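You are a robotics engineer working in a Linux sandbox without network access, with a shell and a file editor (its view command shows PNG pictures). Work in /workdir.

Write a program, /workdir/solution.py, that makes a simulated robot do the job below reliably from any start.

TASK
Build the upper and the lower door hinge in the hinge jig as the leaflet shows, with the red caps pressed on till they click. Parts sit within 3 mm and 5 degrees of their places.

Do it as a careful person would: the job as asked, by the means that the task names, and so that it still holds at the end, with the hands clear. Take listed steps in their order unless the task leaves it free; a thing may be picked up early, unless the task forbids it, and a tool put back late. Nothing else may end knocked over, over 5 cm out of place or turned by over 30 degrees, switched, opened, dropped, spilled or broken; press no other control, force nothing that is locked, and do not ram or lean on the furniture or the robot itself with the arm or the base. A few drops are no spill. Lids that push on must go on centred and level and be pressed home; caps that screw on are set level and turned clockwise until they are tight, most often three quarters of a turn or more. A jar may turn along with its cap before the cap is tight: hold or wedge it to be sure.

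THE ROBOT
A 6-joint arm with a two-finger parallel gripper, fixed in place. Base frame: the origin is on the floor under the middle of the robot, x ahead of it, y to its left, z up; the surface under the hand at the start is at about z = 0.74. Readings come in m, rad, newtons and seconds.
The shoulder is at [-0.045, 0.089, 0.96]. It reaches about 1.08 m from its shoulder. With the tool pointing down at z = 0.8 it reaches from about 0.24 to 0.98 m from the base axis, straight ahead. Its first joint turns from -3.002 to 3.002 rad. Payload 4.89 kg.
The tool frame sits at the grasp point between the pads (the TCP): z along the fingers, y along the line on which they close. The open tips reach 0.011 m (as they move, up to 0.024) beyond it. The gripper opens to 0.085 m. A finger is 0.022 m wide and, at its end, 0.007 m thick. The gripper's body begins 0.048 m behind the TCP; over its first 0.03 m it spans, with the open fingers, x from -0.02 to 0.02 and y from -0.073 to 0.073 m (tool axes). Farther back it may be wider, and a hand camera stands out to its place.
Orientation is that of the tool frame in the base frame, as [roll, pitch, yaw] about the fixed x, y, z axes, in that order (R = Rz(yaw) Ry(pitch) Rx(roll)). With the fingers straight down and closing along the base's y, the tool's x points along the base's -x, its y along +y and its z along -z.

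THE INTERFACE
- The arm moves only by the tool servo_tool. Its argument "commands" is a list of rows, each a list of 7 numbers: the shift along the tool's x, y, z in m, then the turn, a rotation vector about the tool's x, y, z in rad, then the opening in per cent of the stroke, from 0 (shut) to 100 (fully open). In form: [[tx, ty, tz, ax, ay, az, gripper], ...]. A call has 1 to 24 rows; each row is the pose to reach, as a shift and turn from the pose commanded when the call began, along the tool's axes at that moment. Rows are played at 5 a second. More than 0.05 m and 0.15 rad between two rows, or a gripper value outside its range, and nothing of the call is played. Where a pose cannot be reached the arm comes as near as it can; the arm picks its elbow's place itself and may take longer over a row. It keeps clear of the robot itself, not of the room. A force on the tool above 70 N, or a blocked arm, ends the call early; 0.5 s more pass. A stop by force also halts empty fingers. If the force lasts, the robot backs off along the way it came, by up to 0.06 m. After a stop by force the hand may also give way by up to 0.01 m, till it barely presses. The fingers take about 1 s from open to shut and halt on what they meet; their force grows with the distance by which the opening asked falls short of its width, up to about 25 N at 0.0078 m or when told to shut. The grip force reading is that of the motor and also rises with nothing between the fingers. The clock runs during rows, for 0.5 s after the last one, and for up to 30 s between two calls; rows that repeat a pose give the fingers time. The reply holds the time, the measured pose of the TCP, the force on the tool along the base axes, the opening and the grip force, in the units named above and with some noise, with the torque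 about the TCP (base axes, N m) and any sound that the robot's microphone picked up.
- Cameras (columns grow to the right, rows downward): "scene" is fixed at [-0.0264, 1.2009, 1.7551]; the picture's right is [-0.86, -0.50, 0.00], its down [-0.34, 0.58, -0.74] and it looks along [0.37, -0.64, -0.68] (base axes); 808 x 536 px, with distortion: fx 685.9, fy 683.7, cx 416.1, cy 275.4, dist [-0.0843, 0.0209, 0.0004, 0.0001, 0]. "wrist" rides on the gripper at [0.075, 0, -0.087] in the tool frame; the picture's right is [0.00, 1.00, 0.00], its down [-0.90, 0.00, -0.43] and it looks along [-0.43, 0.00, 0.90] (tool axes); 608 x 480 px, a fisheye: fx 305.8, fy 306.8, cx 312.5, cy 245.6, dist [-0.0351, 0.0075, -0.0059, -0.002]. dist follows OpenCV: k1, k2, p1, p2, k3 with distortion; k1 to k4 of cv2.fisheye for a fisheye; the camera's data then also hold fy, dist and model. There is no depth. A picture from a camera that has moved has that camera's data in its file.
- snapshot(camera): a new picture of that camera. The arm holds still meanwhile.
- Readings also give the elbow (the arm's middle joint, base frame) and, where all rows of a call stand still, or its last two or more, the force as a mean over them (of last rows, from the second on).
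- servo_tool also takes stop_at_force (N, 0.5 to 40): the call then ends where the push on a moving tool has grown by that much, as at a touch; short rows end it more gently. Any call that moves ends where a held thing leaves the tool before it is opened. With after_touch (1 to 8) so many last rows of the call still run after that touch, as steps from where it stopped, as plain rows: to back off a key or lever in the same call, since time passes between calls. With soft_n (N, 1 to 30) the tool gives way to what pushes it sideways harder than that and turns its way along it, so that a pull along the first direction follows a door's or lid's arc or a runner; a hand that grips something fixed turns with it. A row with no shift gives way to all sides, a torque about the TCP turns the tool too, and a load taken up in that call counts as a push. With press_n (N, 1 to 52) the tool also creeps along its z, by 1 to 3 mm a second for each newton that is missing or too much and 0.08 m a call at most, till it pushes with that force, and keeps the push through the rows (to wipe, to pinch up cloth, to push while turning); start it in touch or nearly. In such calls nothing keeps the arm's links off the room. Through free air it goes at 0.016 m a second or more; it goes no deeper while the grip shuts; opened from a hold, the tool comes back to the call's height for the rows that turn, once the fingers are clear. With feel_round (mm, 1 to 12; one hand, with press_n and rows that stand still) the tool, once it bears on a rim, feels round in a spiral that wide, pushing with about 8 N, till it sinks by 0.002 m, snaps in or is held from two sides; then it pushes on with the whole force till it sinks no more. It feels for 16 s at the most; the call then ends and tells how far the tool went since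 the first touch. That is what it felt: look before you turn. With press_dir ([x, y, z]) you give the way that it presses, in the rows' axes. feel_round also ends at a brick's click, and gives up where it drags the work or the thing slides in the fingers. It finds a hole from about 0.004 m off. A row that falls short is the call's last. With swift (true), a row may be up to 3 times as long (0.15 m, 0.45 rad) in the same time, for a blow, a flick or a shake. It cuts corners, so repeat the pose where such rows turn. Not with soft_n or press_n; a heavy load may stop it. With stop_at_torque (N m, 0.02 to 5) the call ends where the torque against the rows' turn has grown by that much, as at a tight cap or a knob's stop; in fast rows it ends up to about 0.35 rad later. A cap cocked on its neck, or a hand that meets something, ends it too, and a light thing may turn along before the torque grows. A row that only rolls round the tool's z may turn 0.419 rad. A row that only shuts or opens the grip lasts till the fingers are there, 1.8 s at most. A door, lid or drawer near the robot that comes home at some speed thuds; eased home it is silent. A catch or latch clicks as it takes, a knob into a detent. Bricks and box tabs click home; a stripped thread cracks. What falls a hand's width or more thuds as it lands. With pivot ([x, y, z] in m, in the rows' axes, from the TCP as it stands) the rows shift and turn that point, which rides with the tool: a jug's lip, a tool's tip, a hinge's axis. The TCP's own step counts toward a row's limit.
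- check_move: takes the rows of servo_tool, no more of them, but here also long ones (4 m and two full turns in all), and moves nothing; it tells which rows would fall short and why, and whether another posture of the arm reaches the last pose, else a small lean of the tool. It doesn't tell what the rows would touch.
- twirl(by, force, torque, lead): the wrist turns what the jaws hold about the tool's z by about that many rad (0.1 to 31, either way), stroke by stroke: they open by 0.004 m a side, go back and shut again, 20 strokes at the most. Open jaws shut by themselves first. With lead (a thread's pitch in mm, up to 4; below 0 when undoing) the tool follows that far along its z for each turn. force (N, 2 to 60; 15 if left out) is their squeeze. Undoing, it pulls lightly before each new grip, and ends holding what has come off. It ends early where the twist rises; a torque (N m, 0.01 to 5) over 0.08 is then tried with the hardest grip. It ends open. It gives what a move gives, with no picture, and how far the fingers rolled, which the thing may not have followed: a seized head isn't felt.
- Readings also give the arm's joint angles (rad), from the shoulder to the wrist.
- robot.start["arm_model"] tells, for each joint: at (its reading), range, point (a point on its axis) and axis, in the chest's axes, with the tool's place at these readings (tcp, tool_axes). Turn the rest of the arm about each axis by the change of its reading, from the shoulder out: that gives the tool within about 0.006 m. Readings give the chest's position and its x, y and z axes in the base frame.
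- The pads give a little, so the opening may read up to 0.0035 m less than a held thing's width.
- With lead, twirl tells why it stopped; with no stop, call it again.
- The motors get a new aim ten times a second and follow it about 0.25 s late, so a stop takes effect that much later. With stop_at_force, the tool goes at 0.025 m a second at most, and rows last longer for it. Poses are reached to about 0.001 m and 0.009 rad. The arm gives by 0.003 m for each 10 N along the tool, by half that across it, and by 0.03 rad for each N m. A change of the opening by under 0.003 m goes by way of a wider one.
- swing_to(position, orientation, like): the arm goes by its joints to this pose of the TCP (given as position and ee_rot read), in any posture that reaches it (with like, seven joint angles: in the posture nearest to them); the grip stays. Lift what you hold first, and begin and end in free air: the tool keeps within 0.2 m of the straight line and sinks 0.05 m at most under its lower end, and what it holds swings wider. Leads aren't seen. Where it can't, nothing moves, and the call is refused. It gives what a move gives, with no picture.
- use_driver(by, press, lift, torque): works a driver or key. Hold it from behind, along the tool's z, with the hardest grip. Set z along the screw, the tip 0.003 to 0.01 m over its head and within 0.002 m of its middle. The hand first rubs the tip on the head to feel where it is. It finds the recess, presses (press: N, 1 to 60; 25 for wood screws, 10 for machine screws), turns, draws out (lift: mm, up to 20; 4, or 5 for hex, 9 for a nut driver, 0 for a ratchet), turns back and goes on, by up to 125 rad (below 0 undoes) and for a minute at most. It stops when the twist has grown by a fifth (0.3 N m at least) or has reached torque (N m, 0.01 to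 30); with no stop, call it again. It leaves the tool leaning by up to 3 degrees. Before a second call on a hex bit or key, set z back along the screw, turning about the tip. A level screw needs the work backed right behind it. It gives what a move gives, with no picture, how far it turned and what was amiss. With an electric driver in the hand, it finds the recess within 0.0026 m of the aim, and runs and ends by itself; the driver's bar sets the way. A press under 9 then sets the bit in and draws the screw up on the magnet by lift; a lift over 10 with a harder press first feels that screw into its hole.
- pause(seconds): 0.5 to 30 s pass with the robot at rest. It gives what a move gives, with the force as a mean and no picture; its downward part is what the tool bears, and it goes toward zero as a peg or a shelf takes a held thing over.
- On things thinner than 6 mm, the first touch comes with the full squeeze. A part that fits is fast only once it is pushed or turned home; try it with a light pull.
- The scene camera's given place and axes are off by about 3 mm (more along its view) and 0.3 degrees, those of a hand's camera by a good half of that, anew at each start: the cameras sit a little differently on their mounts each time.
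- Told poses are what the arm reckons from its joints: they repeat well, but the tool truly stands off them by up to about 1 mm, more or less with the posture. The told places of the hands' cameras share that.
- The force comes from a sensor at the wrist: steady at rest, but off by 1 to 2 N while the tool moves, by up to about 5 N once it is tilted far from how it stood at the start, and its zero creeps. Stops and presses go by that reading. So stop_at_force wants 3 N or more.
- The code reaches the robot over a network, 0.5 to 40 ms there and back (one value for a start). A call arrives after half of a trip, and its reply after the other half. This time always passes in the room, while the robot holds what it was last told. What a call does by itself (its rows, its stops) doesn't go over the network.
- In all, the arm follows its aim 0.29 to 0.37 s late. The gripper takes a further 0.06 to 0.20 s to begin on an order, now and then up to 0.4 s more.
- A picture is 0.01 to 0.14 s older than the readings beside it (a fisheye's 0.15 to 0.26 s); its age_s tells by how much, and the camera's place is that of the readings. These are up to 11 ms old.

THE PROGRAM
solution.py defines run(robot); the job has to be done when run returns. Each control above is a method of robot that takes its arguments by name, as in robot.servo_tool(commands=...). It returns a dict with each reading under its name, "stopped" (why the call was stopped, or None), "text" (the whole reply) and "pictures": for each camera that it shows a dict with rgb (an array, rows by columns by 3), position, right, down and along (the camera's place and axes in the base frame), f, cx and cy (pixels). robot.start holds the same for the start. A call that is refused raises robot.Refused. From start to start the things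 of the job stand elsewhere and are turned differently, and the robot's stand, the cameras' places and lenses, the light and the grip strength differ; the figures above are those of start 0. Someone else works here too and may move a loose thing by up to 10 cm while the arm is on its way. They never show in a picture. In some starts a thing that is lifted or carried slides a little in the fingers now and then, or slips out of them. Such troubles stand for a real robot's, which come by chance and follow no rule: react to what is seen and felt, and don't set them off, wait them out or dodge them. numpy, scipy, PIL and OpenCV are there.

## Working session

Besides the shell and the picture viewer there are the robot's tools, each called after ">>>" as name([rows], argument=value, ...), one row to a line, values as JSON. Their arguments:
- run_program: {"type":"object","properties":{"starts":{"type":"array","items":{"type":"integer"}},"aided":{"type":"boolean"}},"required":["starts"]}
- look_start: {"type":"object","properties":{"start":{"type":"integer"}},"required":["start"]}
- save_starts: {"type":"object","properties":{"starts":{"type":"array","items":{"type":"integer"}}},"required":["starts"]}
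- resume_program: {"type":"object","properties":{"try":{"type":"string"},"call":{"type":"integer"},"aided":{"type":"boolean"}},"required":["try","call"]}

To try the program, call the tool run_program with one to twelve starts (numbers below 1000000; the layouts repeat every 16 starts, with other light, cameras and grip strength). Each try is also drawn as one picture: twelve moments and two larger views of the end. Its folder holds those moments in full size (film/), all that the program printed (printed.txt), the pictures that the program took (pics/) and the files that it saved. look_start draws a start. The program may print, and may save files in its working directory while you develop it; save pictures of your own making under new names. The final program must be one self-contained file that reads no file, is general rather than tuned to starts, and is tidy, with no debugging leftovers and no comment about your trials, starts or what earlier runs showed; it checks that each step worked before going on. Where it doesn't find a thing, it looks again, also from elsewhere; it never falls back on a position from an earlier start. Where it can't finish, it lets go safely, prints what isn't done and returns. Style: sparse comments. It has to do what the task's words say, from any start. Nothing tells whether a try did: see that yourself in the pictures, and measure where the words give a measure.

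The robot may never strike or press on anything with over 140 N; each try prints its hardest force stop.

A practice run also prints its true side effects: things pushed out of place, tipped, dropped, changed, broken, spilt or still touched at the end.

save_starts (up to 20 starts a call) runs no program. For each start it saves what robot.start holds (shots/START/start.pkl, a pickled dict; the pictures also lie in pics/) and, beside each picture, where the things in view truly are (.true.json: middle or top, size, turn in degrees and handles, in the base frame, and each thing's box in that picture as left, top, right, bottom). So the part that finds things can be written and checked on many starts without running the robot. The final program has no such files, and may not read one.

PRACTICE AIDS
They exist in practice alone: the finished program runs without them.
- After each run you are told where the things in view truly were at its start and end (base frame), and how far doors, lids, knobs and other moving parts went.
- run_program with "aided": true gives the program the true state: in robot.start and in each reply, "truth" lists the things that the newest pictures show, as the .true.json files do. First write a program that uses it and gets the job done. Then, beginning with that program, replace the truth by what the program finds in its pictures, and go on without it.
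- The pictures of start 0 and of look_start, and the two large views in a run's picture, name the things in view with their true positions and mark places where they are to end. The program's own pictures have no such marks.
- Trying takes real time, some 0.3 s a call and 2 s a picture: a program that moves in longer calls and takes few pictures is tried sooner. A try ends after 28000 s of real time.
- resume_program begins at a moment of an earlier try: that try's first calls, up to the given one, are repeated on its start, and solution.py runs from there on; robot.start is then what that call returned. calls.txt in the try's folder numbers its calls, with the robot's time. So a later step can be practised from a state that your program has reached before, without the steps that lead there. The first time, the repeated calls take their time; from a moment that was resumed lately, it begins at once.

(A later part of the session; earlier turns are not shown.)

```bash
cd /workdir/dev; cat src/h_job.py
```

```text
# ---------------------------------------------------------------- the job

# The leaflet's steps: part, which way up, turn, height of its seat over the jig, and how far the fingers stay over that.
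STEPS = (('pin', UPRIGHT, 0, 0, 0), ('bracket', UPRIGHT, 0, 5.6, 0), ('bush', UPRIGHT, 0, 25.6, 0),
         ('leaf', UPRIGHT, -np.pi / 2, 29.6, 0), ('bush', INVERTED, 0, 43.6, 12), ('washer', UPRIGHT, 0, 59.6, -2),
         ('cap', UPRIGHT, 0, 64.5, 0))


def goals(jig):
    """Each part's name, its place in the jig and the ledge beside it, in the leaflet's order."""
    for name, rest, yaw, seat, ledge in STEPS:
        for (x, _), size, hinge in zip(STATIONS, ('short', 'long'), ('upper', 'lower')):
            kind = name if name in ROUND else f'{size} {name}'
            lie = RESTS[kind][rest]
            pose = jig @ flat(x * MM, 0, seat * MM, yaw) @ Pose(lie.p * Z, lie.R)
            yield f"{'top ' if rest else ''}{name} of the {hinge} hinge", Part(kind, rest, pose), ledge * MM


PIN_TIP, RING_HEIGHT = 74 * MM, 4 * MM
SURVEY = ((-0.33, -0.14), (-0.33, 0.15), (0.0, 0.17), (0.33, 0.15), (0.33, -0.14), (0.0, -0.17))


class Trouble(Exception):
    """A step went wrong; it may be tried again."""


def tool_yaw(tool):
    return np.arctan2(-tool.R[0, 1], tool.R[1, 1])


def seen_at(distance, angle, aside):
    """The point of the tool frame at a distance from the camera, some way towards the fingers and aside."""
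    return MOUNT.p + distance * turn((-aside, -angle, 0)) @ Z


class Builder:
    def __init__(self, robot):
        self.robot, self.arm = robot, Arm(robot)
        self.mount, self.tint = MOUNT, None
        self.world = self.load = self.grasp = None
        self.surveys = 0

    # ------------------------------------------------------------ moving and looking

    def picture(self, camera='wrist'):
        picture = self.robot.snapshot(camera=camera)['pictures'][camera]
        return View(picture, self.arm.pose, self.arm.gap, self.mount, self.tint) if camera == 'wrist' else View(picture)

    def travel(self, target, opening=None):
        width = self.arm.gap if opening is None else opening
        path = route(self.world, self.arm.aim, target, width, self.load)
        if path is None:
            raise Trouble('there is no clear way for the arm')
        if not self.arm.follow(path, opening, rest=2):
            self.confirm_load()
            raise Trouble(f'the arm was {self.arm.stopped}')

    def rise(self):
        lowest = body_cloud(self.arm.aim, self.arm.gap, self.load)
        lowest = self.arm.aim.p[2] - 0.05 if lowest is None else (lowest[:, 2] - lowest[:, 3]).min()
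        height = self.world.bench + CARRY_HEIGHT - lowest
        if height > MM:
            first = self.arm.aim.raised(min(height, 0.012))
            self.arm.follow([first] + spaced(first, self.arm.aim.raised(height), 0.03, 0.1, False), rest=2)

    def look_at(self, target, distance, angle, yaw, aside=0.0):
        tool = viewpoint(self.world, target, seen_at(distance, angle, aside), yaw)
        if tool is None:
            return None
        self.travel(tool, STROKE)
        view = self.picture()
        self.world.views = self.world.views[-15:] + [view]
        return view

    # ------------------------------------------------------------ finding things

    def locate_jig(self):
        """Finds the jig from afar; where the arm hides it, the arm draws back and looks from other sides."""
        start, arm = self.robot.start['pictures'], self.arm
        scene, wrist = View(start['scene']), View(start['wrist'], arm.pose, arm.gap)
        self.tint = wrist.tint
        for spin in (0, 1.5, -1.5, 2.8, None):
            jig, quality = max((find_jig([view]) for view in (scene, wrist)), key=lambda found: found[1])
            if quality > 0.38:
                return jig, scene
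            if spin is not None:
                base = posture(arm.aim)[0]
                arm.follow(spaced(arm.aim, pose_at([base, 0.42, 1.2, -0.3, 0, spin]), 0.045, 0.135, True), STROKE, rest=2)
                scene, wrist = self.picture('scene'), self.picture()
        raise Trouble('the jig is not to be seen')

    def get_bearings(self):
        """Measures the jig, and the wrist camera's seat with it, from four sides."""
        jig, scene = self.locate_jig()
        self.world = World(jig)
        self.find_fixtures([scene])
        for attempt in range(3):
            front, views = self.world.jig.yaw + np.pi / 2, []
            yaws = sorted(front + attempt + np.arange(4) * np.pi / 2, key=lambda yaw: wrap(yaw - posture(self.arm.aim)[0]))
            if tool_yaw(self.arm.aim) > posture(self.arm.aim)[0]:
                yaws.reverse()
            for yaw in yaws:
                views.append(self.look_at(self.world.jig((0.025, 0.01, 0.015)), 0.17, 0.3, yaw))
                if len(views) == 1 and views[0] is not None:
                    jig, quality = find_jig(views)
                    self.world.jig = jig if quality > 0.4 else self.world.jig
            jig, mount, quality = calibrate([view for view in views if view], self.world.jig)
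            if quality > 0.6:
                self.world.jig, self.mount = jig, mount
                return
        raise Trouble('the jig could not be measured')

    def find_fixtures(self, views):
        world = self.world
        board, quality = find_board(views, world.jig)
        if quality > 0.25:
            world.board = board
            if views[0].fisheye:
                world.board, _, _ = refine(views, BOARD, board, (0.005, 0.005, 1e-4, 1e-4, 1e-4, 0.03), (6, 4, 3, 2), world.tall_things())
        leaflet, quality = find_leaflet(views, world.jig)
        if quality > 0.25:
            world.leaflet = leaflet

    def survey(self):
        """Looks over the whole bench, each time from somewhat different places."""
        front, views = self.world.jig.yaw + np.pi / 2, []
        shift, spin, distance = (((0, 0), 0, 0.29), ((0.08, 0.05), 1.2, 0.25), ((-0.08, -0.05), -1.2, 0.25))[self.surveys % 3]
        self.surveys += 1
        for place in SURVEY:
            views.append(self.look_at(self.world.jig((*np.add(place, shift), -JIG_THICKNESS)), distance, 0.12, front + spin))
        views = [view for view in views if view]
        self.find_fixtures(views)
        for view in views:
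            self.notice(view)

    def notice(self, view, near=None, within=np.inf):
        """Brings the list of loose parts up to date with a view."""
        world = self.world
        found, known, figure = find_parts(view, world, near, within), world.free_area(view), world.figure(view)
        for old in list(world.loose):
            twins = [new for new in found if collide(new, old) or norm((new.middle - old.middle)[:2]) < 0.02]
            outline, distance = view.silhouette(old.shape, old.pose) > 0, norm(old.middle - view.pose.p)
            in_view = distance < SIGHT and view.within(view.project(old.pose(old.shape.hull)), known).mean() > 0.8
            searched = (near is None or norm((old.middle - near)[:2]) < within) and distance < 1.15 * old.doubt
            if twins and old.doubt < 0.8 * min(new.doubt for new in twins) and old.quality > 0.62:
                found = [new for new in found if new not in twins]
            elif twins or in_view and (figure[outline].mean() < 0.12 or searched and old.quality < 0.7):
                world.loose.remove(old)
        world.loose += found
        return found

    def candidates(self, goal, choosy):
        """The loose parts that would do for a goal, the most promising first."""
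        parts = [part for part in self.world.loose
                 if part.kind == goal.kind and not (choosy and part.kind == 'bush' and part.rest == 1 - goal.rest)]
        return sorted(parts, key=lambda part: 0.3 * (part.rest != goal.rest) - min(part.quality, 0.7)
                      + 0.1 * norm((part.middle - self.arm.pose.p)[:2]))

    def suspects(self, goal):
        """The parts seen only from afar that may have been taken for something else."""
        kinds = [part.kind for part in self.world.loose + self.world.built]
        return [part for part in self.world.loose if (part.kind in ROUND) == (goal.kind in ROUND) and part.doubt > 0.24
                and (part.quality < 0.62 or part.odd or kinds.count(part.kind) > {'bush': 4}.get(part.kind, 1 + (part.kind in ROUND)))]

    def seek(self, goal, ledge, last_place):
        """A part for the goal, as seen just now from close by, and that view."""
        world, surveys, around = self.world, 0, []
        for attempt in range(30):
            parts = self.candidates(goal, not surveys)
            if last_place is not None and not any(norm((part.middle - last_place)[:2]) < 0.15 for part in parts):
                around, last_place = [(last_place, tool_yaw(self.arm.aim) + spin) for spin in (2.2, 0)], None
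            if around:
                place, yaw = around.pop()
                view = self.look_at(place, 0.27, 0.1, yaw)
                if view and any(part.kind == goal.kind for part in self.notice(view, place, 0.25)):
                    around = []
                continue
            parts = parts or self.suspects(goal)
            if not parts:
                if surveys == 3:
                    break
                self.survey()
                surveys += 1
                continue
            part = parts[0]
            plan = plan_transfer(world, part, goal, ledge) if part.kind == goal.kind else None
            view = self.look_at(part.middle, 0.2, 0.05, tool_yaw(plan.pick.tool if plan else self.arm.aim), 0.35 * (-1) ** attempt)
            world.loose.remove(part)
            found = self.notice(view, part.middle, 0.15) if view else []
            for new in self.candidates(goal, not surveys):
                if new in found and new.doubt < 0.26 and norm((new.middle - part.middle)[:2]) < 0.04:
                    return new, view
            last_place = part.middle if part.kind == goal.kind else None
        raise Trouble('it is nowhere to be seen')

    # ------------------------------------------------------------ handling

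    def take(self, part, plan, view):
        """Hovers over the part, makes sure that it is still there, and grips it."""
        arm, world, grasp, pick = self.arm, self.world, plan.grasp, plan.pick
        height = max(headroom(part, grasp, pick.tool) + 0.016, 0.035)
        self.travel(pick.tool.raised(height), pick.opening)
        close = self.picture()
        now = settle_on_edges([close], world, pick.part, 0.7)
        if now.quality < 0.45 or norm(now.middle - part.middle) > 0.003:
            world.loose.remove(part)
            self.notice(close, part.middle, 0.15)
            raise Trouble('it is no longer where it was')
        now = settle_on_edges([view, close], world, now, 0.6)
        tool = now.pose @ grasp.tool
        arm.move(tool.raised(height - 0.008))
        arm.move(tool, stop_at_force=6)
        if arm.pose.p[2] > tool.p[2] + 0.002:
            raise Trouble('the fingers met something')
        arm.settle(tool, Z * 0.02, 0.9 * MM)
        off = (arm.pose.inv() @ now.pose)(grasp.point) - grasp.tool.inv()(grasp.point)
        arm.grip(0)
        if not -0.0036 < arm.gap - grasp.width < 0.0016:
            arm.grip(pick.opening)
            raise Trouble('the fingers did not close on it as they should')
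        world.loose.remove(part)
        self.load, self.grasp = Part(part.kind, plan.place.part.rest, grasp.tool.inv().moved(off * (1, 0, 1))), grasp
        self.rise()
        self.confirm_load()

    def confirm_load(self):
        if self.load is not None and self.arm.gap < self.grasp.width - 0.004:
            self.load = None
            raise Trouble('it slipped from the fingers')

    def measure_load(self):
        """Looks whether the part has slid down or swung between the pads, and takes that into account."""
        view, load = self.picture(), self.load
        point, camera, down = load.pose(self.grasp.point), self.mount.inv(), -Z @ view.tool.R * (1, 0, 1)
        held = lambda x: load.pose.turned(Y * x[2], point).moved(np.cross(Y, down) * x[0] + down * x[1])
        sight = Sight(view, load.shape, lambda x: camera @ held(x), [(pads(view.gap), view.tool)], view.beside_links)
        x = adjust([sight], (0.3 * MM, 0.3 * MM, 0.005), (3, 2))
        plain = best = sight.support(x)[0]
        for slide, swing in itertools.product((0, 0.003, 0.006, 0.009), (0, -0.12, 0.12)):
            trial = adjust([sight], (0.15 * MM, 0.004, 0.1), (5, 3, 2), (0, slide, swing))
            share = sight.support(trial)[0]
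            if share > max(best, plain + 0.12):
                x, best = trial, share
        load.pose, load.quality = held(x), best
        return best > 0.45

    def lower(self, seat, entry):
        """Lowers the load by touch, slowly where it may catch; tells how far short of the seat it stopped."""
        arm = self.arm
        heights, height = [], arm.aim.p[2] - seat.p[2]
        while height > -0.005:
            height -= 0.002 if height > entry - 0.004 or height < 0.018 else 0.005
            heights.append(arm.aim.raised(seat.p[2] + height - arm.aim.p[2]))
        if heights:
            arm.follow(heights, stop_at_force=5)
        self.confirm_load()
        return arm.pose.p[2] - seat.p[2]

    def aim_load(self, target, entry):
        """Brings the load over its target; returns the tool's pose at the seat."""
        self.travel((target.pose @ self.load.pose.inv()).raised(entry + 0.016))
        self.confirm_load()
        self.measure_load()
        seat = target.pose @ self.load.pose.inv()
        if skeleton(seat) is None:
            raise Trouble('it has swung too far in the fingers')
        self.arm.move(seat.raised(entry + 0.003))
        self.arm.settle(seat.raised(entry + 0.003), self.load.pose.p, 0.7 * MM)
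        return seat

    def let_go(self, opening):
        self.arm.grip(opening)
        self.load = None
        self.rise()

    def set_down(self, place):
        self.lower(self.aim_load(place.part, 0.003), 0.003)
        self.let_go(place.opening)
        self.world.loose.append(Part(place.part.kind, place.part.rest, place.part.pose, 0.7, 0.3))

    def insert(self, place):
        """Puts the load on its seat in the jig; tells whether it was felt to get there."""
        arm, goal = self.arm, place.part
        bottom = goal.pose(goal.shape.hull)[:, 2].min() - self.world.jig.p[2]
        entry = RING_HEIGHT if goal.kind == 'pin' else PIN_TIP - bottom
        tolerance = 0.0022 if goal.kind == 'pin' else 0.004
        arm.clicked = False
        for _ in range(3):
            seat = self.aim_load(goal, entry)
            short = self.lower(seat, entry)
            for _ in range(3):
                if short < tolerance or arm.clicked:
                    break
                arm.follow([arm.aim], rest=2, press_n=9, feel_round=3, press_dir=list(map(float, -Z @ arm.aim.R)))
                self.confirm_load()
                before, short = short, self.lower(seat, entry)
                if short > before - 0.001:
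                    break
            if short < max(entry - 0.005, tolerance) or arm.clicked:
                break
            arm.shift(Z * 0.015)
        else:
            raise Trouble('it does not go on')
        if goal.kind == 'cap':
            self.press(15)
        self.let_go(place.opening)
        return short < tolerance

    def press(self, force):
        """Pushes down, a little at a time, till the cap clicks or the force is reached."""
        arm, pushed = self.arm, 0
        while not arm.clicked and arm.force[2] < force and pushed < force / 1500:
            pushed += 0.003
            arm.shift(-Z * 0.003, rest=2)
        if arm.force[2] > 4:
            arm.shift(Z * min(pushed, arm.force[2] / 2500))

    def press_cap(self, goal):
        """Presses on the cap's top with the shut fingertips."""
        top = Pose(goal.pose(Z * (goal.shape.high[2] + tip_reach(0))), looking_down(self.world.jig.yaw + np.pi / 2))
        self.travel(top.raised(0.025), 0)
        self.arm.move(top.raised(-0.003), step=0.003, stop_at_force=5)
        self.press(45)
        home = self.arm.pose.p[2] < top.p[2] + 0.0012
        self.rise()
        return self.arm.clicked or home

    def check_seat(self, goal):
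        """How high over its seat the part is seen to be; None if it is not on the spot."""
        view, world = self.picture(), self.world
        fits = []
        for height in (0, 0.004, 0.008, 0.012):
            pose, share, _ = refine([view], goal.shape, goal.pose.raised(height), (0.5 * MM, 0.5 * MM, 0.0015, 0.015, 0.015, 0.02),
                                 (4, 3, 2), world.tall_things())
            fits.append((share - 0.06 * (height > 0), pose))
        share, pose = max(fits, key=lambda fit: fit[0])
        colour = finish_match(view, goal.kind, (view.silhouette(goal.shape, pose) > 0) & view.open)
        return pose.p[2] - goal.pose.p[2] if share * (0.5 + 0.5 * colour) > 0.4 else None

    def fit(self, goal, ledge):
        """One step of the leaflet, with further tries where something goes wrong."""
        world, last_place, trouble = self.world, None, None
        for _ in range(8):
            try:
                part, view = self.seek(goal, ledge, last_place)
                plan, last_place = plan_transfer(world, part, goal, ledge), part.middle
                if plan is None:
                    raise Trouble('the hand cannot get at it')
                self.take(part, plan, view)
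                if not plan.into_jig:
                    self.set_down(plan.place)
                    last_place = None
                    continue
                last_place = goal.middle
                felt = self.insert(plan.place)
                height = self.check_seat(goal)
                if goal.kind == 'cap' and height is not None and not self.arm.clicked:
                    felt = self.press_cap(goal)
                if felt or height is not None and height < 0.0025:
                    world.built.append(goal)
                    return
                raise Trouble('it is not on its seat')
            except (Trouble, self.robot.Refused) as error:
                trouble = error
                last_place = self.arm.pose.p * (1, 1, 0) + Z * world.bench
                self.free_hand()
        raise Trouble(trouble)

    def free_hand(self):
        """Takes the hand up, and sets down what it still holds."""
        self.rise()
        if self.load is not None:
            x, y, _ = free_spot(self.world)
            part = Part(self.load.kind, self.load.rest, flat(x, y, self.world.bench, 0) @ RESTS[self.load.kind][self.load.rest])
            place = best_stance(self.world, turns_of(part, True), self.grasp, lambda tool: norm(rotvec(tool.R @ self.arm.aim.R.T)))
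            if place:
                self.set_down(place)


def run(robot):
    builder, steps = Builder(robot), None
    try:
        builder.get_bearings()
        builder.survey()
        steps = list(goals(builder.world.jig))
        while steps:
            builder.fit(*steps[0][1:])
            steps.pop(0)
        print('Both hinges are built.')
    except (Trouble, robot.Refused) as trouble:
        if steps is None:
            print(f'Nothing is built: {trouble}.')
        else:
            print(f'Stopped at the {steps[0][0]}: {trouble}. Not done: {", ".join(step[0] for step in steps)}.')
```

```bash
cd /workdir/dev; cat src/g_plan.py; cat src/b_hand.py
```

```text
# ---------------------------------------------------------------- keeping clear

CARRY_HEIGHT = 0.105
MOST_LEAN = np.radians(61)
CAMERA_PARTS = (Box(52, 102, -24, 24, -125, -70), Box(30, 95, -16, 16, -150, -110), Box(-68, -30, -22, 22, -160, -100))


@functools.lru_cache(None)
def hand_cloud(millimetres):
    """Balls (tool frame) that outline the hand at an opening: x, y, z and radius."""
    points = [bar_points(link, 4 if link[3] == 11 else 8 if link[3] < 20 else 13) for link in hand_links(millimetres * MM)]
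    points += [edge[0] for box in CAMERA_PARTS for edge in box.edges(8 * MM)] + [box.hull for box in CAMERA_PARTS]
    points = np.vstack(points)
    wrist = [(0, 0, z, 0.045) for z in np.arange(-0.15, -0.29, -0.03)]
    return np.vstack([np.column_stack([points, np.zeros(len(points))]), wrist])


def body_cloud(tool, opening, load=None):
    """The balls of hand, arm and load (base frame); None where the arm does not reach."""
    joints = skeleton(tool)
    if joints is None:
        return None
    hand = hand_cloud(round(opening / MM))
    if load is not None:
        points = load.pose(load.shape.points[::5])
        hand = np.vstack([hand, np.column_stack([points, np.zeros(len(points))])])
    links = np.vstack([np.linspace(a, b, n) for a, b, n in zip(joints, joints[1:], (10, 4, 4))])
    return np.vstack([np.column_stack([tool(hand[:, :3]), hand[:, 3]]), np.column_stack([links, np.full(len(links), 0.065)])])


def clearance(cloud, things, beyond=0.03):
    """The least distance between the balls and the things, or beyond if that is less."""
    for shape, pose in things:
        local = (cloud[:, :3] - pose.p) @ pose.R
        near = np.maximum(shape.low - local, local - shape.high).max(1) - cloud[:, 3] < beyond
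        if near.any():
            beyond = min(beyond, (shape.distance(local[near]) - cloud[near, 3]).min())
    return beyond


def surroundings(world, without=None):
    """What the fingers may come close to, and what they should give room."""
    firm = [(JIG, world.jig)] + [(part.shape, part.pose) for part in world.built]
    if world.board is not None:
        firm += [(BOARD, world.board)]
    shy = [(ROOM, world.jig)] + [(part.shape, part.pose) for part in world.loose if part is not without]
    if world.board is not None:
        shy += [(PEGS, world.board)]
    if world.leaflet is not None:
        shy += [(LEAFLET_BULK, world.leaflet @ LEAFLET_SLOPE)]
    return firm, shy


def is_free(world, tool, opening, load=None, margin=0.01):
    cloud = body_cloud(tool, opening, load)
    return (cloud is not None and (cloud[:, 2] - cloud[:, 3]).min() > world.bench + margin
            and clearance(cloud, sum(surroundings(world), []), margin) >= margin)


def route(world, start, end, opening, load=None):
    """Poses that lead up, over and down to the end by the lowest way that keeps clear; None if there is none."""
    def lifted(pose, extra):
        cloud = body_cloud(pose, opening, load)
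        lowest = pose.p[2] - 0.08 if cloud is None else (cloud[:, 2] - cloud[:, 3]).min()
        return pose.raised(max(0, world.bench + CARRY_HEIGHT + sag + extra - lowest))

    sag = 0 if load is None or load.kind in ROUND else 0.03
    if norm(end.p - start.p) < 0.16:
        direct = spaced(start, end, 0.02, 0.1, True)
        if all(is_free(world, pose, opening, load, 0.006) for pose in direct[:-1]):
            return spaced(start, end, 0.04, 0.135, True)
    for extra, pull in ((0, 0), (0, 0.06), (0.04, 0), (0.04, 0.08), (0.04, 0.16), (0.1, 0.08), (0.1, 0.25), (0.2, 0.1)):
        corners = [lifted(start, extra), lifted(end, extra)]
        if pull:
            a, b = map(posture, corners)
            a[1] = b[1] = max(min(a[1], b[1]) - pull, 0.36)
            corners[1:1] = pose_at(a), pose_at(b)
        over = [pose for a, b in zip(corners, corners[1:]) for pose in spaced(a, b, 0.045, 0.135, True)]
        if all(is_free(world, pose, opening, load, 0.012) for pose in over[:-1]) and skeleton(over[-1]) is not None:
            up = spaced(start, corners[0], 0.04, 0.135, False) + corners[:1] if corners[0].p[2] > start.p[2] + MM else []
            down = corners[-1:] + spaced(corners[-1], end, 0.04, 0.135, False) if corners[-1].p[2] > end.p[2] + MM else []
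            return up + over + down
    return None


def viewpoint(world, target, offset, yaw):
    """A free tool pose, turned as nearly as may be to the yaw, that has the target at an offset in its frame."""
    outward = np.cross((target - BASE_AXIS) * (1, 1, 0), Z)
    options = itertools.product((0, 0.25, 0.5, 0.75), np.radians(np.arange(-180, 180, 20)), (0, 0.05, 0.1))
    for lean, swing, back in sorted(options, key=lambda option: 3 * option[0] + abs(option[1]) / 2 + 10 * option[2]):
        R = turn(outward / norm(outward) * lean) @ looking_down(yaw + swing)
        tool = Pose(target - R @ (np.array(offset) + Z * back), R)
        if is_free(world, tool, STROKE, margin=0.02):
            return tool
    return None


# ---------------------------------------------------------------- grasps

def holds(kind):
    """Where pads can bear: closing direction, width, the ends of the line they bear on, and a cost (mm, part frame)."""
    if kind == 'pin':
        return [(Y, 10, Z * z, Z * (z + 22), (48 - z) / 60) for z in (48, 36, 24, 12)]
    if kind in ROUND:
        return {'bush': [(Y, 14, Z * 5.5, Z * 16, 0), (Y, 24, Z * 0, Z * 4, 0)], 'washer': [(Y, 26, Z * 0, Z * 4, 0)],
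                'cap': [(Y, 22, Z * 2.5, Z * 13, 0)]}[kind]
    _, arm, plate = SHAPES[kind].solids
    half, length, height = round(plate.hi[0] / MM), (plate.lo[1] + plate.hi[1]) / 2 / MM, round(plate.hi[2] / MM)
    at, behind = Y * length, Y * (length + 4)
    return ([(X, 2 * half, behind + Z * 18, behind + Z * height, 0), (X, 2 * half, at + Z * 2, at + Z * 24, 0.3),
             (Y, 8, at + Z * (arm.hi[2] / MM + 4), at + Z * height, 0.7), (Z, height, at + (-11, 0, height / 2), at + (11, 0, height / 2), 0.5)]
            + [(Y, 8, at + (x, 0, 8), at + (x, 0, height - 8), 0.9) for x in (4 - half, half - 4)])


class Grasp:
    """How the tool stands in the part's frame while it holds the part at a point."""

    def __init__(self, tool, width, point, cost):
        self.tool, self.width, self.point, self.cost = tool, width, point, cost


def pad_place(shape, R, width, line, floors):
    """Where the TCP lets the pads cover most of a line without meeting the part's other faces or a floor."""
    tip = tip_reach(width)
    middle = line.mean(0)
    places = middle - lattice((0, -4, 4, -7, 7), [0], tip / MM - np.arange(-2, 13, 0.5)) @ R.T
    face = np.vstack([lattice(np.linspace(-11, 11, 7), [side * (width / MM / 2 + 0.7)], tip / MM - np.array([0, 3, 7, 12, 20, 30]))
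                      for side in (-1, 1)])
    corners = lattice([-11, 11], np.array([-1, 1]) * (width / MM / 2 + 6.7), [tip / MM]) @ R.T
    for up, level in floors:
        places = places[places @ up + (corners @ up).min() > level + 0.9 * MM]
    places = places[shape.distance(places[:, None] + face @ R.T).min(1, initial=1) > 0.55 * MM]
    if not len(places):
        return None, 0
    inside = (line - places[:, None]) @ R
    covered = ((abs(inside[..., 0]) < 9 * MM) & (inside[..., 2] < tip)).mean(1) * norm(line[-1] - line[0])
    best = np.argmax(covered - 0.1 * abs((middle - places) @ R[:, 0]) + 0.01 * (places @ R[:, 2]))
    return places[best], covered[best]


@functools.lru_cache(None)
def grasps(kind, rest, next_rest, ledge, hollow=0):
    """The grasps, cheapest first, that take a part from one way of resting, over a hollow, to another, beside a ledge."""
    shape, found = SHAPES[kind], []
    lies = RESTS[kind][rest], RESTS[kind][next_rest]
    floors = [(lie.R[2], height - lie.p[2]) for lie, height in zip(lies, (-hollow, ledge))]
    for (closing, width, a, b, cost), sign in itertools.product(holds(kind), (1, -1)):
        if max(abs(closing @ up) for up, _ in floors) > 0.4 or sign < 0 and Part(kind, rest, ORIGIN).spins:
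            continue
        down = np.cross(closing, np.cross(closing, floors[0][0]))
        for lean in np.radians(np.arange(-60, 61, 7.5)):
            ahead = turn(closing * lean) @ down / norm(down)
            leans = np.arccos(np.clip([-ahead @ up for up, _ in floors], -1, 1))
            if leans.max() > MOST_LEAN:
                continue
            R = np.column_stack([np.cross(sign * closing, ahead), sign * closing, ahead])
            line = np.linspace(a, b, 21) * MM
            place, covered = pad_place(shape, R, width * MM, line, floors)
            if covered > 2.4 * MM:
                weak = 1 - min(covered, 0.01) / 0.01
                found.append(Grasp(Pose(place, R), width * MM, line.mean(0), cost + 0.7 * weak + leans.sum() * (0.3 + leans.max()) + 0.2 * bool(lean)))
    return sorted(found, key=lambda grasp: grasp.cost)


def headroom(part, grasp, tool):
    """How far the tool has to rise from a grasp for its fingertips to be over the part."""
    tips = tool(lattice([-11, 11], [0], [tip_reach(grasp.width) / MM]))[:, 2].min()
    return max(part.pose(part.shape.hull)[:, 2].max() - tips, 0)


class Stance:
    """A tool pose for a grasp, with the opening of the fingers while they come or go."""

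    def __init__(self, part, tool, opening, cost):
        self.part, self.tool, self.opening, self.cost = part, tool, opening, cost


def best_stance(world, parts, grasp, price, without=None, bound=np.inf):
    """Among some poses of a part, the one at which the grasp is cheapest and has most room."""
    firm, shy = surroundings(world, without)
    best = None
    for cost, part in sorted(((price(part.pose @ grasp.tool), part) for part in parts), key=lambda option: option[0]):
        tool = part.pose @ grasp.tool
        if cost >= bound:
            break
        if skeleton(tool) is None or skeleton(tool.raised(CARRY_HEIGHT + 0.02)) is None:
            continue
        for spare, tight in ((0.014, 0), (0.009, 0.15), (0.005, 0.5)):
            opening = grasp.width + spare
            clouds = [body_cloud(tool, grasp.width + MM), body_cloud(tool, opening)]
            swept = np.vstack(clouds + [clouds[1] + (0, 0, h, 0) for h in (0.01, 0.022, 0.04, 0.07)])
            room = clearance(swept, shy, 0.012)
            total = cost + tight + ramp(room, 0.012, 0.002) ** 2
            if (room > 1.5 * MM and total < bound and (swept[:, 2] - swept[:, 3]).min() > world.bench + 0.5 * MM
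                    and clearance(swept, firm + [(part.shape, part.pose)], 0.002) > 0.3 * MM):
                best, bound = Stance(part, tool, opening, total), total
            if room >= 0.012 and best is not None and best.part is part:
                break
    return best


def turns_of(part, always=False):
    """The part at each turn about the vertical that makes no difference to it."""
    angles = np.radians(np.arange(0, 360, 15)) if part.spins or always else [0]
    return [Part(part.kind, part.rest, part.pose.turned(Z * angle, part.middle)) for angle in angles]


class Plan:
    def __init__(self, grasp, pick, place, into_jig):
        self.grasp, self.pick, self.place, self.into_jig = grasp, pick, place, into_jig
        self.cost = grasp.cost + pick.cost + place.cost


def plan_move(world, part, targets, ledge, into_jig, bound):
    """The cheapest way to take a part to one of some target poses."""
    front, best = looking_down(world.jig.yaw + np.pi / 2), None
    on_peg = part.pose(part.shape.hull)[:, 2].min() > world.floor(part.middle) + 0.005
    for grasp in grasps(part.kind, part.rest, targets[0].rest, ledge, 0.004 * on_peg):
        if grasp.cost >= bound:
            break
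        if all(skeleton(turned.pose @ grasp.tool) is None for turned in turns_of(part)):
            continue
        place = best_stance(world, targets, grasp, lambda tool: 0.1 * norm(rotvec(tool.R @ front.T)), part, bound - grasp.cost)
        pick = place and best_stance(world, turns_of(part), grasp, lambda tool: 0.06 * abs(posture(tool) - posture(place.tool))[5],
                                     part, bound - grasp.cost - place.cost)
        if pick:
            best = Plan(grasp, pick, place, into_jig)
            bound = best.cost
    return best


def free_spot(world):
    """A place on the bench, in easy reach, with as much room round it as there is."""
    spots = world.jig(lattice(np.arange(-400, 450, 25), np.arange(-260, 100, 25), [0]))
    others = [world.jig(JIG.points[::20])] + [other.middle[None] for other in world.loose]
    others += [] if world.board is None else [world.board(BOARD.points)]
    room = norm(spots[:, None, :2] - np.vstack(others)[:, :2]).min(1)
    return spots[np.argmax(np.minimum(room, 0.14) - 0.3 * np.maximum(abs(norm((spots - BASE_AXIS)[:, :2]) - 0.56) - 0.08, 0)
                           - 0.02 * norm(spots - world.jig.p))]


def plan_transfer(world, part, goal, ledge):
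    """The next move of a part: into the jig, or, where that is awkward, to a free spot to take it anew."""
    best = plan_move(world, part, turns_of(goal), ledge, True, np.inf)
    bound = best.cost if best else np.inf
    if bound < 1.2:
        return best
    others = copy.copy(world)
    others.loose = [other for other in world.loose if other is not part]
    spot = free_spot(others)
    for rest, lie in enumerate(RESTS[part.kind]):
        targets = turns_of(Part(part.kind, rest, flat(*spot[:2], world.bench, np.arctan2(spot[1], spot[0])) @ lie), True)
        for target in targets[::3 if not targets[0].spins else 24] * bool(grasps(part.kind, part.rest, rest, 0)):
            onward = plan_move(others, target, turns_of(goal), ledge, True, bound - 0.7)
            extra = 0.7 + (onward.cost if onward else 6 if norm((spot - part.middle)[:2]) > 0.03 or rest != part.rest else np.inf)
            plan = plan_move(world, part, turns_of(target), 0, False, bound - extra) if extra < bound else None
            if plan:
                best, bound = plan, plan.cost + extra
    return best


# ---------------------------------------------------------------- the hand and the arm

STROKE = 85 * MM
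LEAN_OF_CAMERA = np.arcsin(0.431)
MOUNT = Pose((0.075, 0, -0.087), turn(-Y * LEAN_OF_CAMERA) @ turn(Z * np.pi / 2))
BASE_AXIS = np.array([0.06, 0.0, 0.96])
UPPER_ARM, FOREARM, SIDESTEP, WRIST, HAND = 0.425, 0.392, 0.134, 0.1, 0.242


def tip_reach(gap):
    return 10.9 * MM + np.sqrt(0.0575 ** 2 - (gap / 2 - 5.65 * MM) ** 2) - 0.044


def pads(gap):
    tip, half = tip_reach(gap) / MM, gap / 2 / MM
    return Shape(*(Box(-11, 11, s * half, s * (half + 6.7), tip - 37.5, tip) for s in (-1, 1)))


def hand_links(gap):
    """The gripper as bars in the tool's y-z plane: two ends, half thickness, half width (mm)."""
    tip, half = tip_reach(gap) / MM, gap / 2 / MM
    knuckle = np.array([half + 7.55, tip - 44.5])
    swing = np.arctan2(37, 44) - np.arcsin((knuckle[0] - 13.2) / 57.5)
    crank = np.array([30.6, -83.6]) + 31.7 * np.array([np.cos(swing - 0.12), np.sin(swing - 0.12)])
    heel = knuckle + (18, -6.5)
    bars = [((half + 3.35, tip - 37.5), (half + 3.35, tip), 3.35, 11),
            ((half + 9, tip - 37.5), (half + 9, tip - 9), 4, 8),
            (knuckle + (0, 6), heel + (4, 2), 8, 8),
            ((13.2, -77.6), knuckle + 6 * (knuckle - (13.2, -77.6)) / 57.5, 6.5, 19.5),
            (crank - (0, 6), heel + 6 * (heel - crank) / norm(heel - crank), 6.5, 14),
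            ((30.6, -83.6), crank, 9, 14),
            ((28, -140), (28, -74), 13, 31)]
    links = [(np.array(a) * (s, 1), np.array(b) * (s, 1), t, w) for s in (-1, 1) for a, b, t, w in bars]
    return links + [(np.array([0, -140.0]), np.array([0, -65.0]), 16, 37.5)]


def bar_points(link, spacing):
    a, b, thick, wide = link
    along = (b - a) / norm(b - a)
    counts = [int(length / spacing) + 2 for length in (2 * wide, norm(b - a), 2 * thick)]
    t = np.stack(np.meshgrid(*(np.linspace(0, 1, n) for n in counts)), -1).reshape(-1, 3)
    t = t[((t == 0) | (t == 1)).any(1)]
    yz = a + t[:, 1:2] * (b - a) + (2 * t[:, 2:] - 1) * thick * np.array([along[1], -along[0]])
    return np.column_stack([(2 * t[:, 0] - 1) * wide, yz]) * MM


def looking_down(yaw, lean=0.0):
    return turn(Z * yaw) @ np.diag([-1.0, 1, -1]) @ turn(Y * lean)


def posture(pose):
    """A tool pose as base turn, reach, height and three wrist angles. The joints can follow a straight line of these."""
    wrist = pose.p - HAND * pose.R[:, 2] - BASE_AXIS
    base = np.arctan2(wrist[1], wrist[0]) - np.arcsin(min(1, SIDESTEP / norm(wrist[:2])))
    back = turn(-Z * base)
    angles = Rotation.from_matrix(back @ pose.R @ looking_down(0)).as_euler('YXZ')
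    return np.array([base, (back @ (pose.p - BASE_AXIS))[0], pose.p[2], *angles])


def pose_at(q):
    R = Rotation.from_euler('YXZ', q[3:]).as_matrix() @ looking_down(0)
    around = turn(Z * q[0])
    return Pose(BASE_AXIS + around @ (q[1], SIDESTEP + HAND * R[1, 2], q[2] - BASE_AXIS[2]), around @ R)


def skeleton(pose):
    """The elbow, the two ends of the forearm's cross link and the wrist point; None where the arm does not reach."""
    base, _, _, pitch, swing, roll = posture(pose)
    around = turn(Z * base)
    wrist = around.T @ (pose.p - HAND * pose.R[:, 2] - BASE_AXIS)
    joint = wrist - WRIST * np.array([np.cos(pitch), 0, -np.sin(pitch)])
    bend = np.arccos(np.clip((joint[0] ** 2 + joint[2] ** 2 - UPPER_ARM ** 2 - FOREARM ** 2) / (2 * UPPER_ARM * FOREARM), -1, 1))
    lift = np.arctan2(joint[0], joint[2]) - np.arctan2(FOREARM * np.sin(bend), UPPER_ARM + FOREARM * np.cos(bend))
    if not (0.25 < bend < 2.8 and abs(base) < 2.9 and abs(roll) < 2.98 and abs(swing) < 1.15 and joint[0] > 0.12
            and -0.6 < lift + bend - pitch < 3.4 and norm((pose.p - BASE_AXIS)[:2]) > 0.24):
        return None
    elbow = UPPER_ARM * np.array([np.sin(lift), 0, np.cos(lift)])
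    return np.array([elbow, joint * (1, 0, 1), joint, wrist]) @ around.T + BASE_AXIS


def spaced(start, end, step, angle, curved):
    """Poses from start to end, at most a step and an angle apart; curved ones swing round the base."""
    if curved:
        a, b = posture(start), posture(end)
        at = lambda t: pose_at(a + t * (b - a))
    else:
        twist = rotvec(end.R @ start.R.T)
        at = lambda t: Pose(start.p + t * (end.p - start.p), turn(t * twist) @ start.R)
    probes = [at(t) for t in np.linspace(0, 1, 7)]
    need = max(max(norm(b.p - a.p) / step, norm(rotvec(b.R @ a.R.T)) / angle) for a, b in zip(probes, probes[1:]))
    return [at(t) for t in np.linspace(0, 1, int(6 * need) + 2)[1:]]


class Arm:
    """Moves the tool. The servo's rows start from the commanded pose, so that one is tracked as the aim."""

    def __init__(self, robot):
        self.robot, self.clicked = robot, False
        self.read(robot.start)
        self.aim, self.opening = self.pose, min(self.gap, STROKE)

    def read(self, reply):
        self.pose = Pose(reply['position'], Rotation.from_euler('xyz', reply['ee_rot']).as_matrix())
        self.gap, self.stopped, self.text = reply['finger_gap'], reply['stopped'], reply['text']
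        self.force = np.array(reply.get('mean force', reply['force']), float)
        self.clicked |= any(line.startswith('heard') and ('snap' in line or 'click' in line) for line in self.text.splitlines())

    def follow(self, poses, opening=None, rest=1, **options):
        """Plays the poses; tells whether nothing stopped the arm."""
        self.opening = self.opening if opening is None else float(np.clip(opening, 0, STROKE))
        poses = list(poses) + [poses[-1]] * rest
        while poses:
            count = len(poses) if len(poses) <= 21 else min(21, len(poses) - rest - 2)
            batch, poses = poses[:count], poses[count:]
            steps = [self.aim.inv() @ pose for pose in batch]
            rows = [[*map(float, s.p), *map(float, rotvec(s.R)), 100 * self.opening / STROKE] for s in steps]
            self.read(self.robot.servo_tool(commands=rows, **options))
            start, self.aim = self.aim, batch[-1]
            if self.stopped or 'press_n' in options:
                way = self.aim.p - start.p
                self.aim = Pose(start.p + way * (way @ (self.pose.p - start.p)) / (way @ way + 1e-12), self.aim.R)
            error = np.r_[self.pose.p - self.aim.p, rotvec(self.pose.R @ self.aim.R.T)]
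            if 'press_n' in options or norm(error[:3]) > 3 * MM + 0.5 * MM * norm(self.force) or norm(error[3:]) > 0.03:
                self.aim = self.pose
            elif not (poses or options or self.stopped) and norm(self.force) < 3:
                self.aim = nudged(self.aim, error / 2)
            if self.stopped:
                return False
        return True

    def move(self, target, opening=None, step=0.04, **options):
        return self.follow(spaced(self.aim, target, step, 0.13, False), opening, **options)

    def shift(self, by, opening=None, **options):
        return self.move(self.aim.moved(by), opening, **options)

    def grip(self, opening):
        return self.follow([self.aim], opening, rest=2)

    def settle(self, target, point, tolerance):
        """Takes up what is left between where a point of the tool is and where it should be."""
        if norm(self.pose(point) - target(point)) > tolerance:
            self.aim = self.pose
            self.move(target)
```

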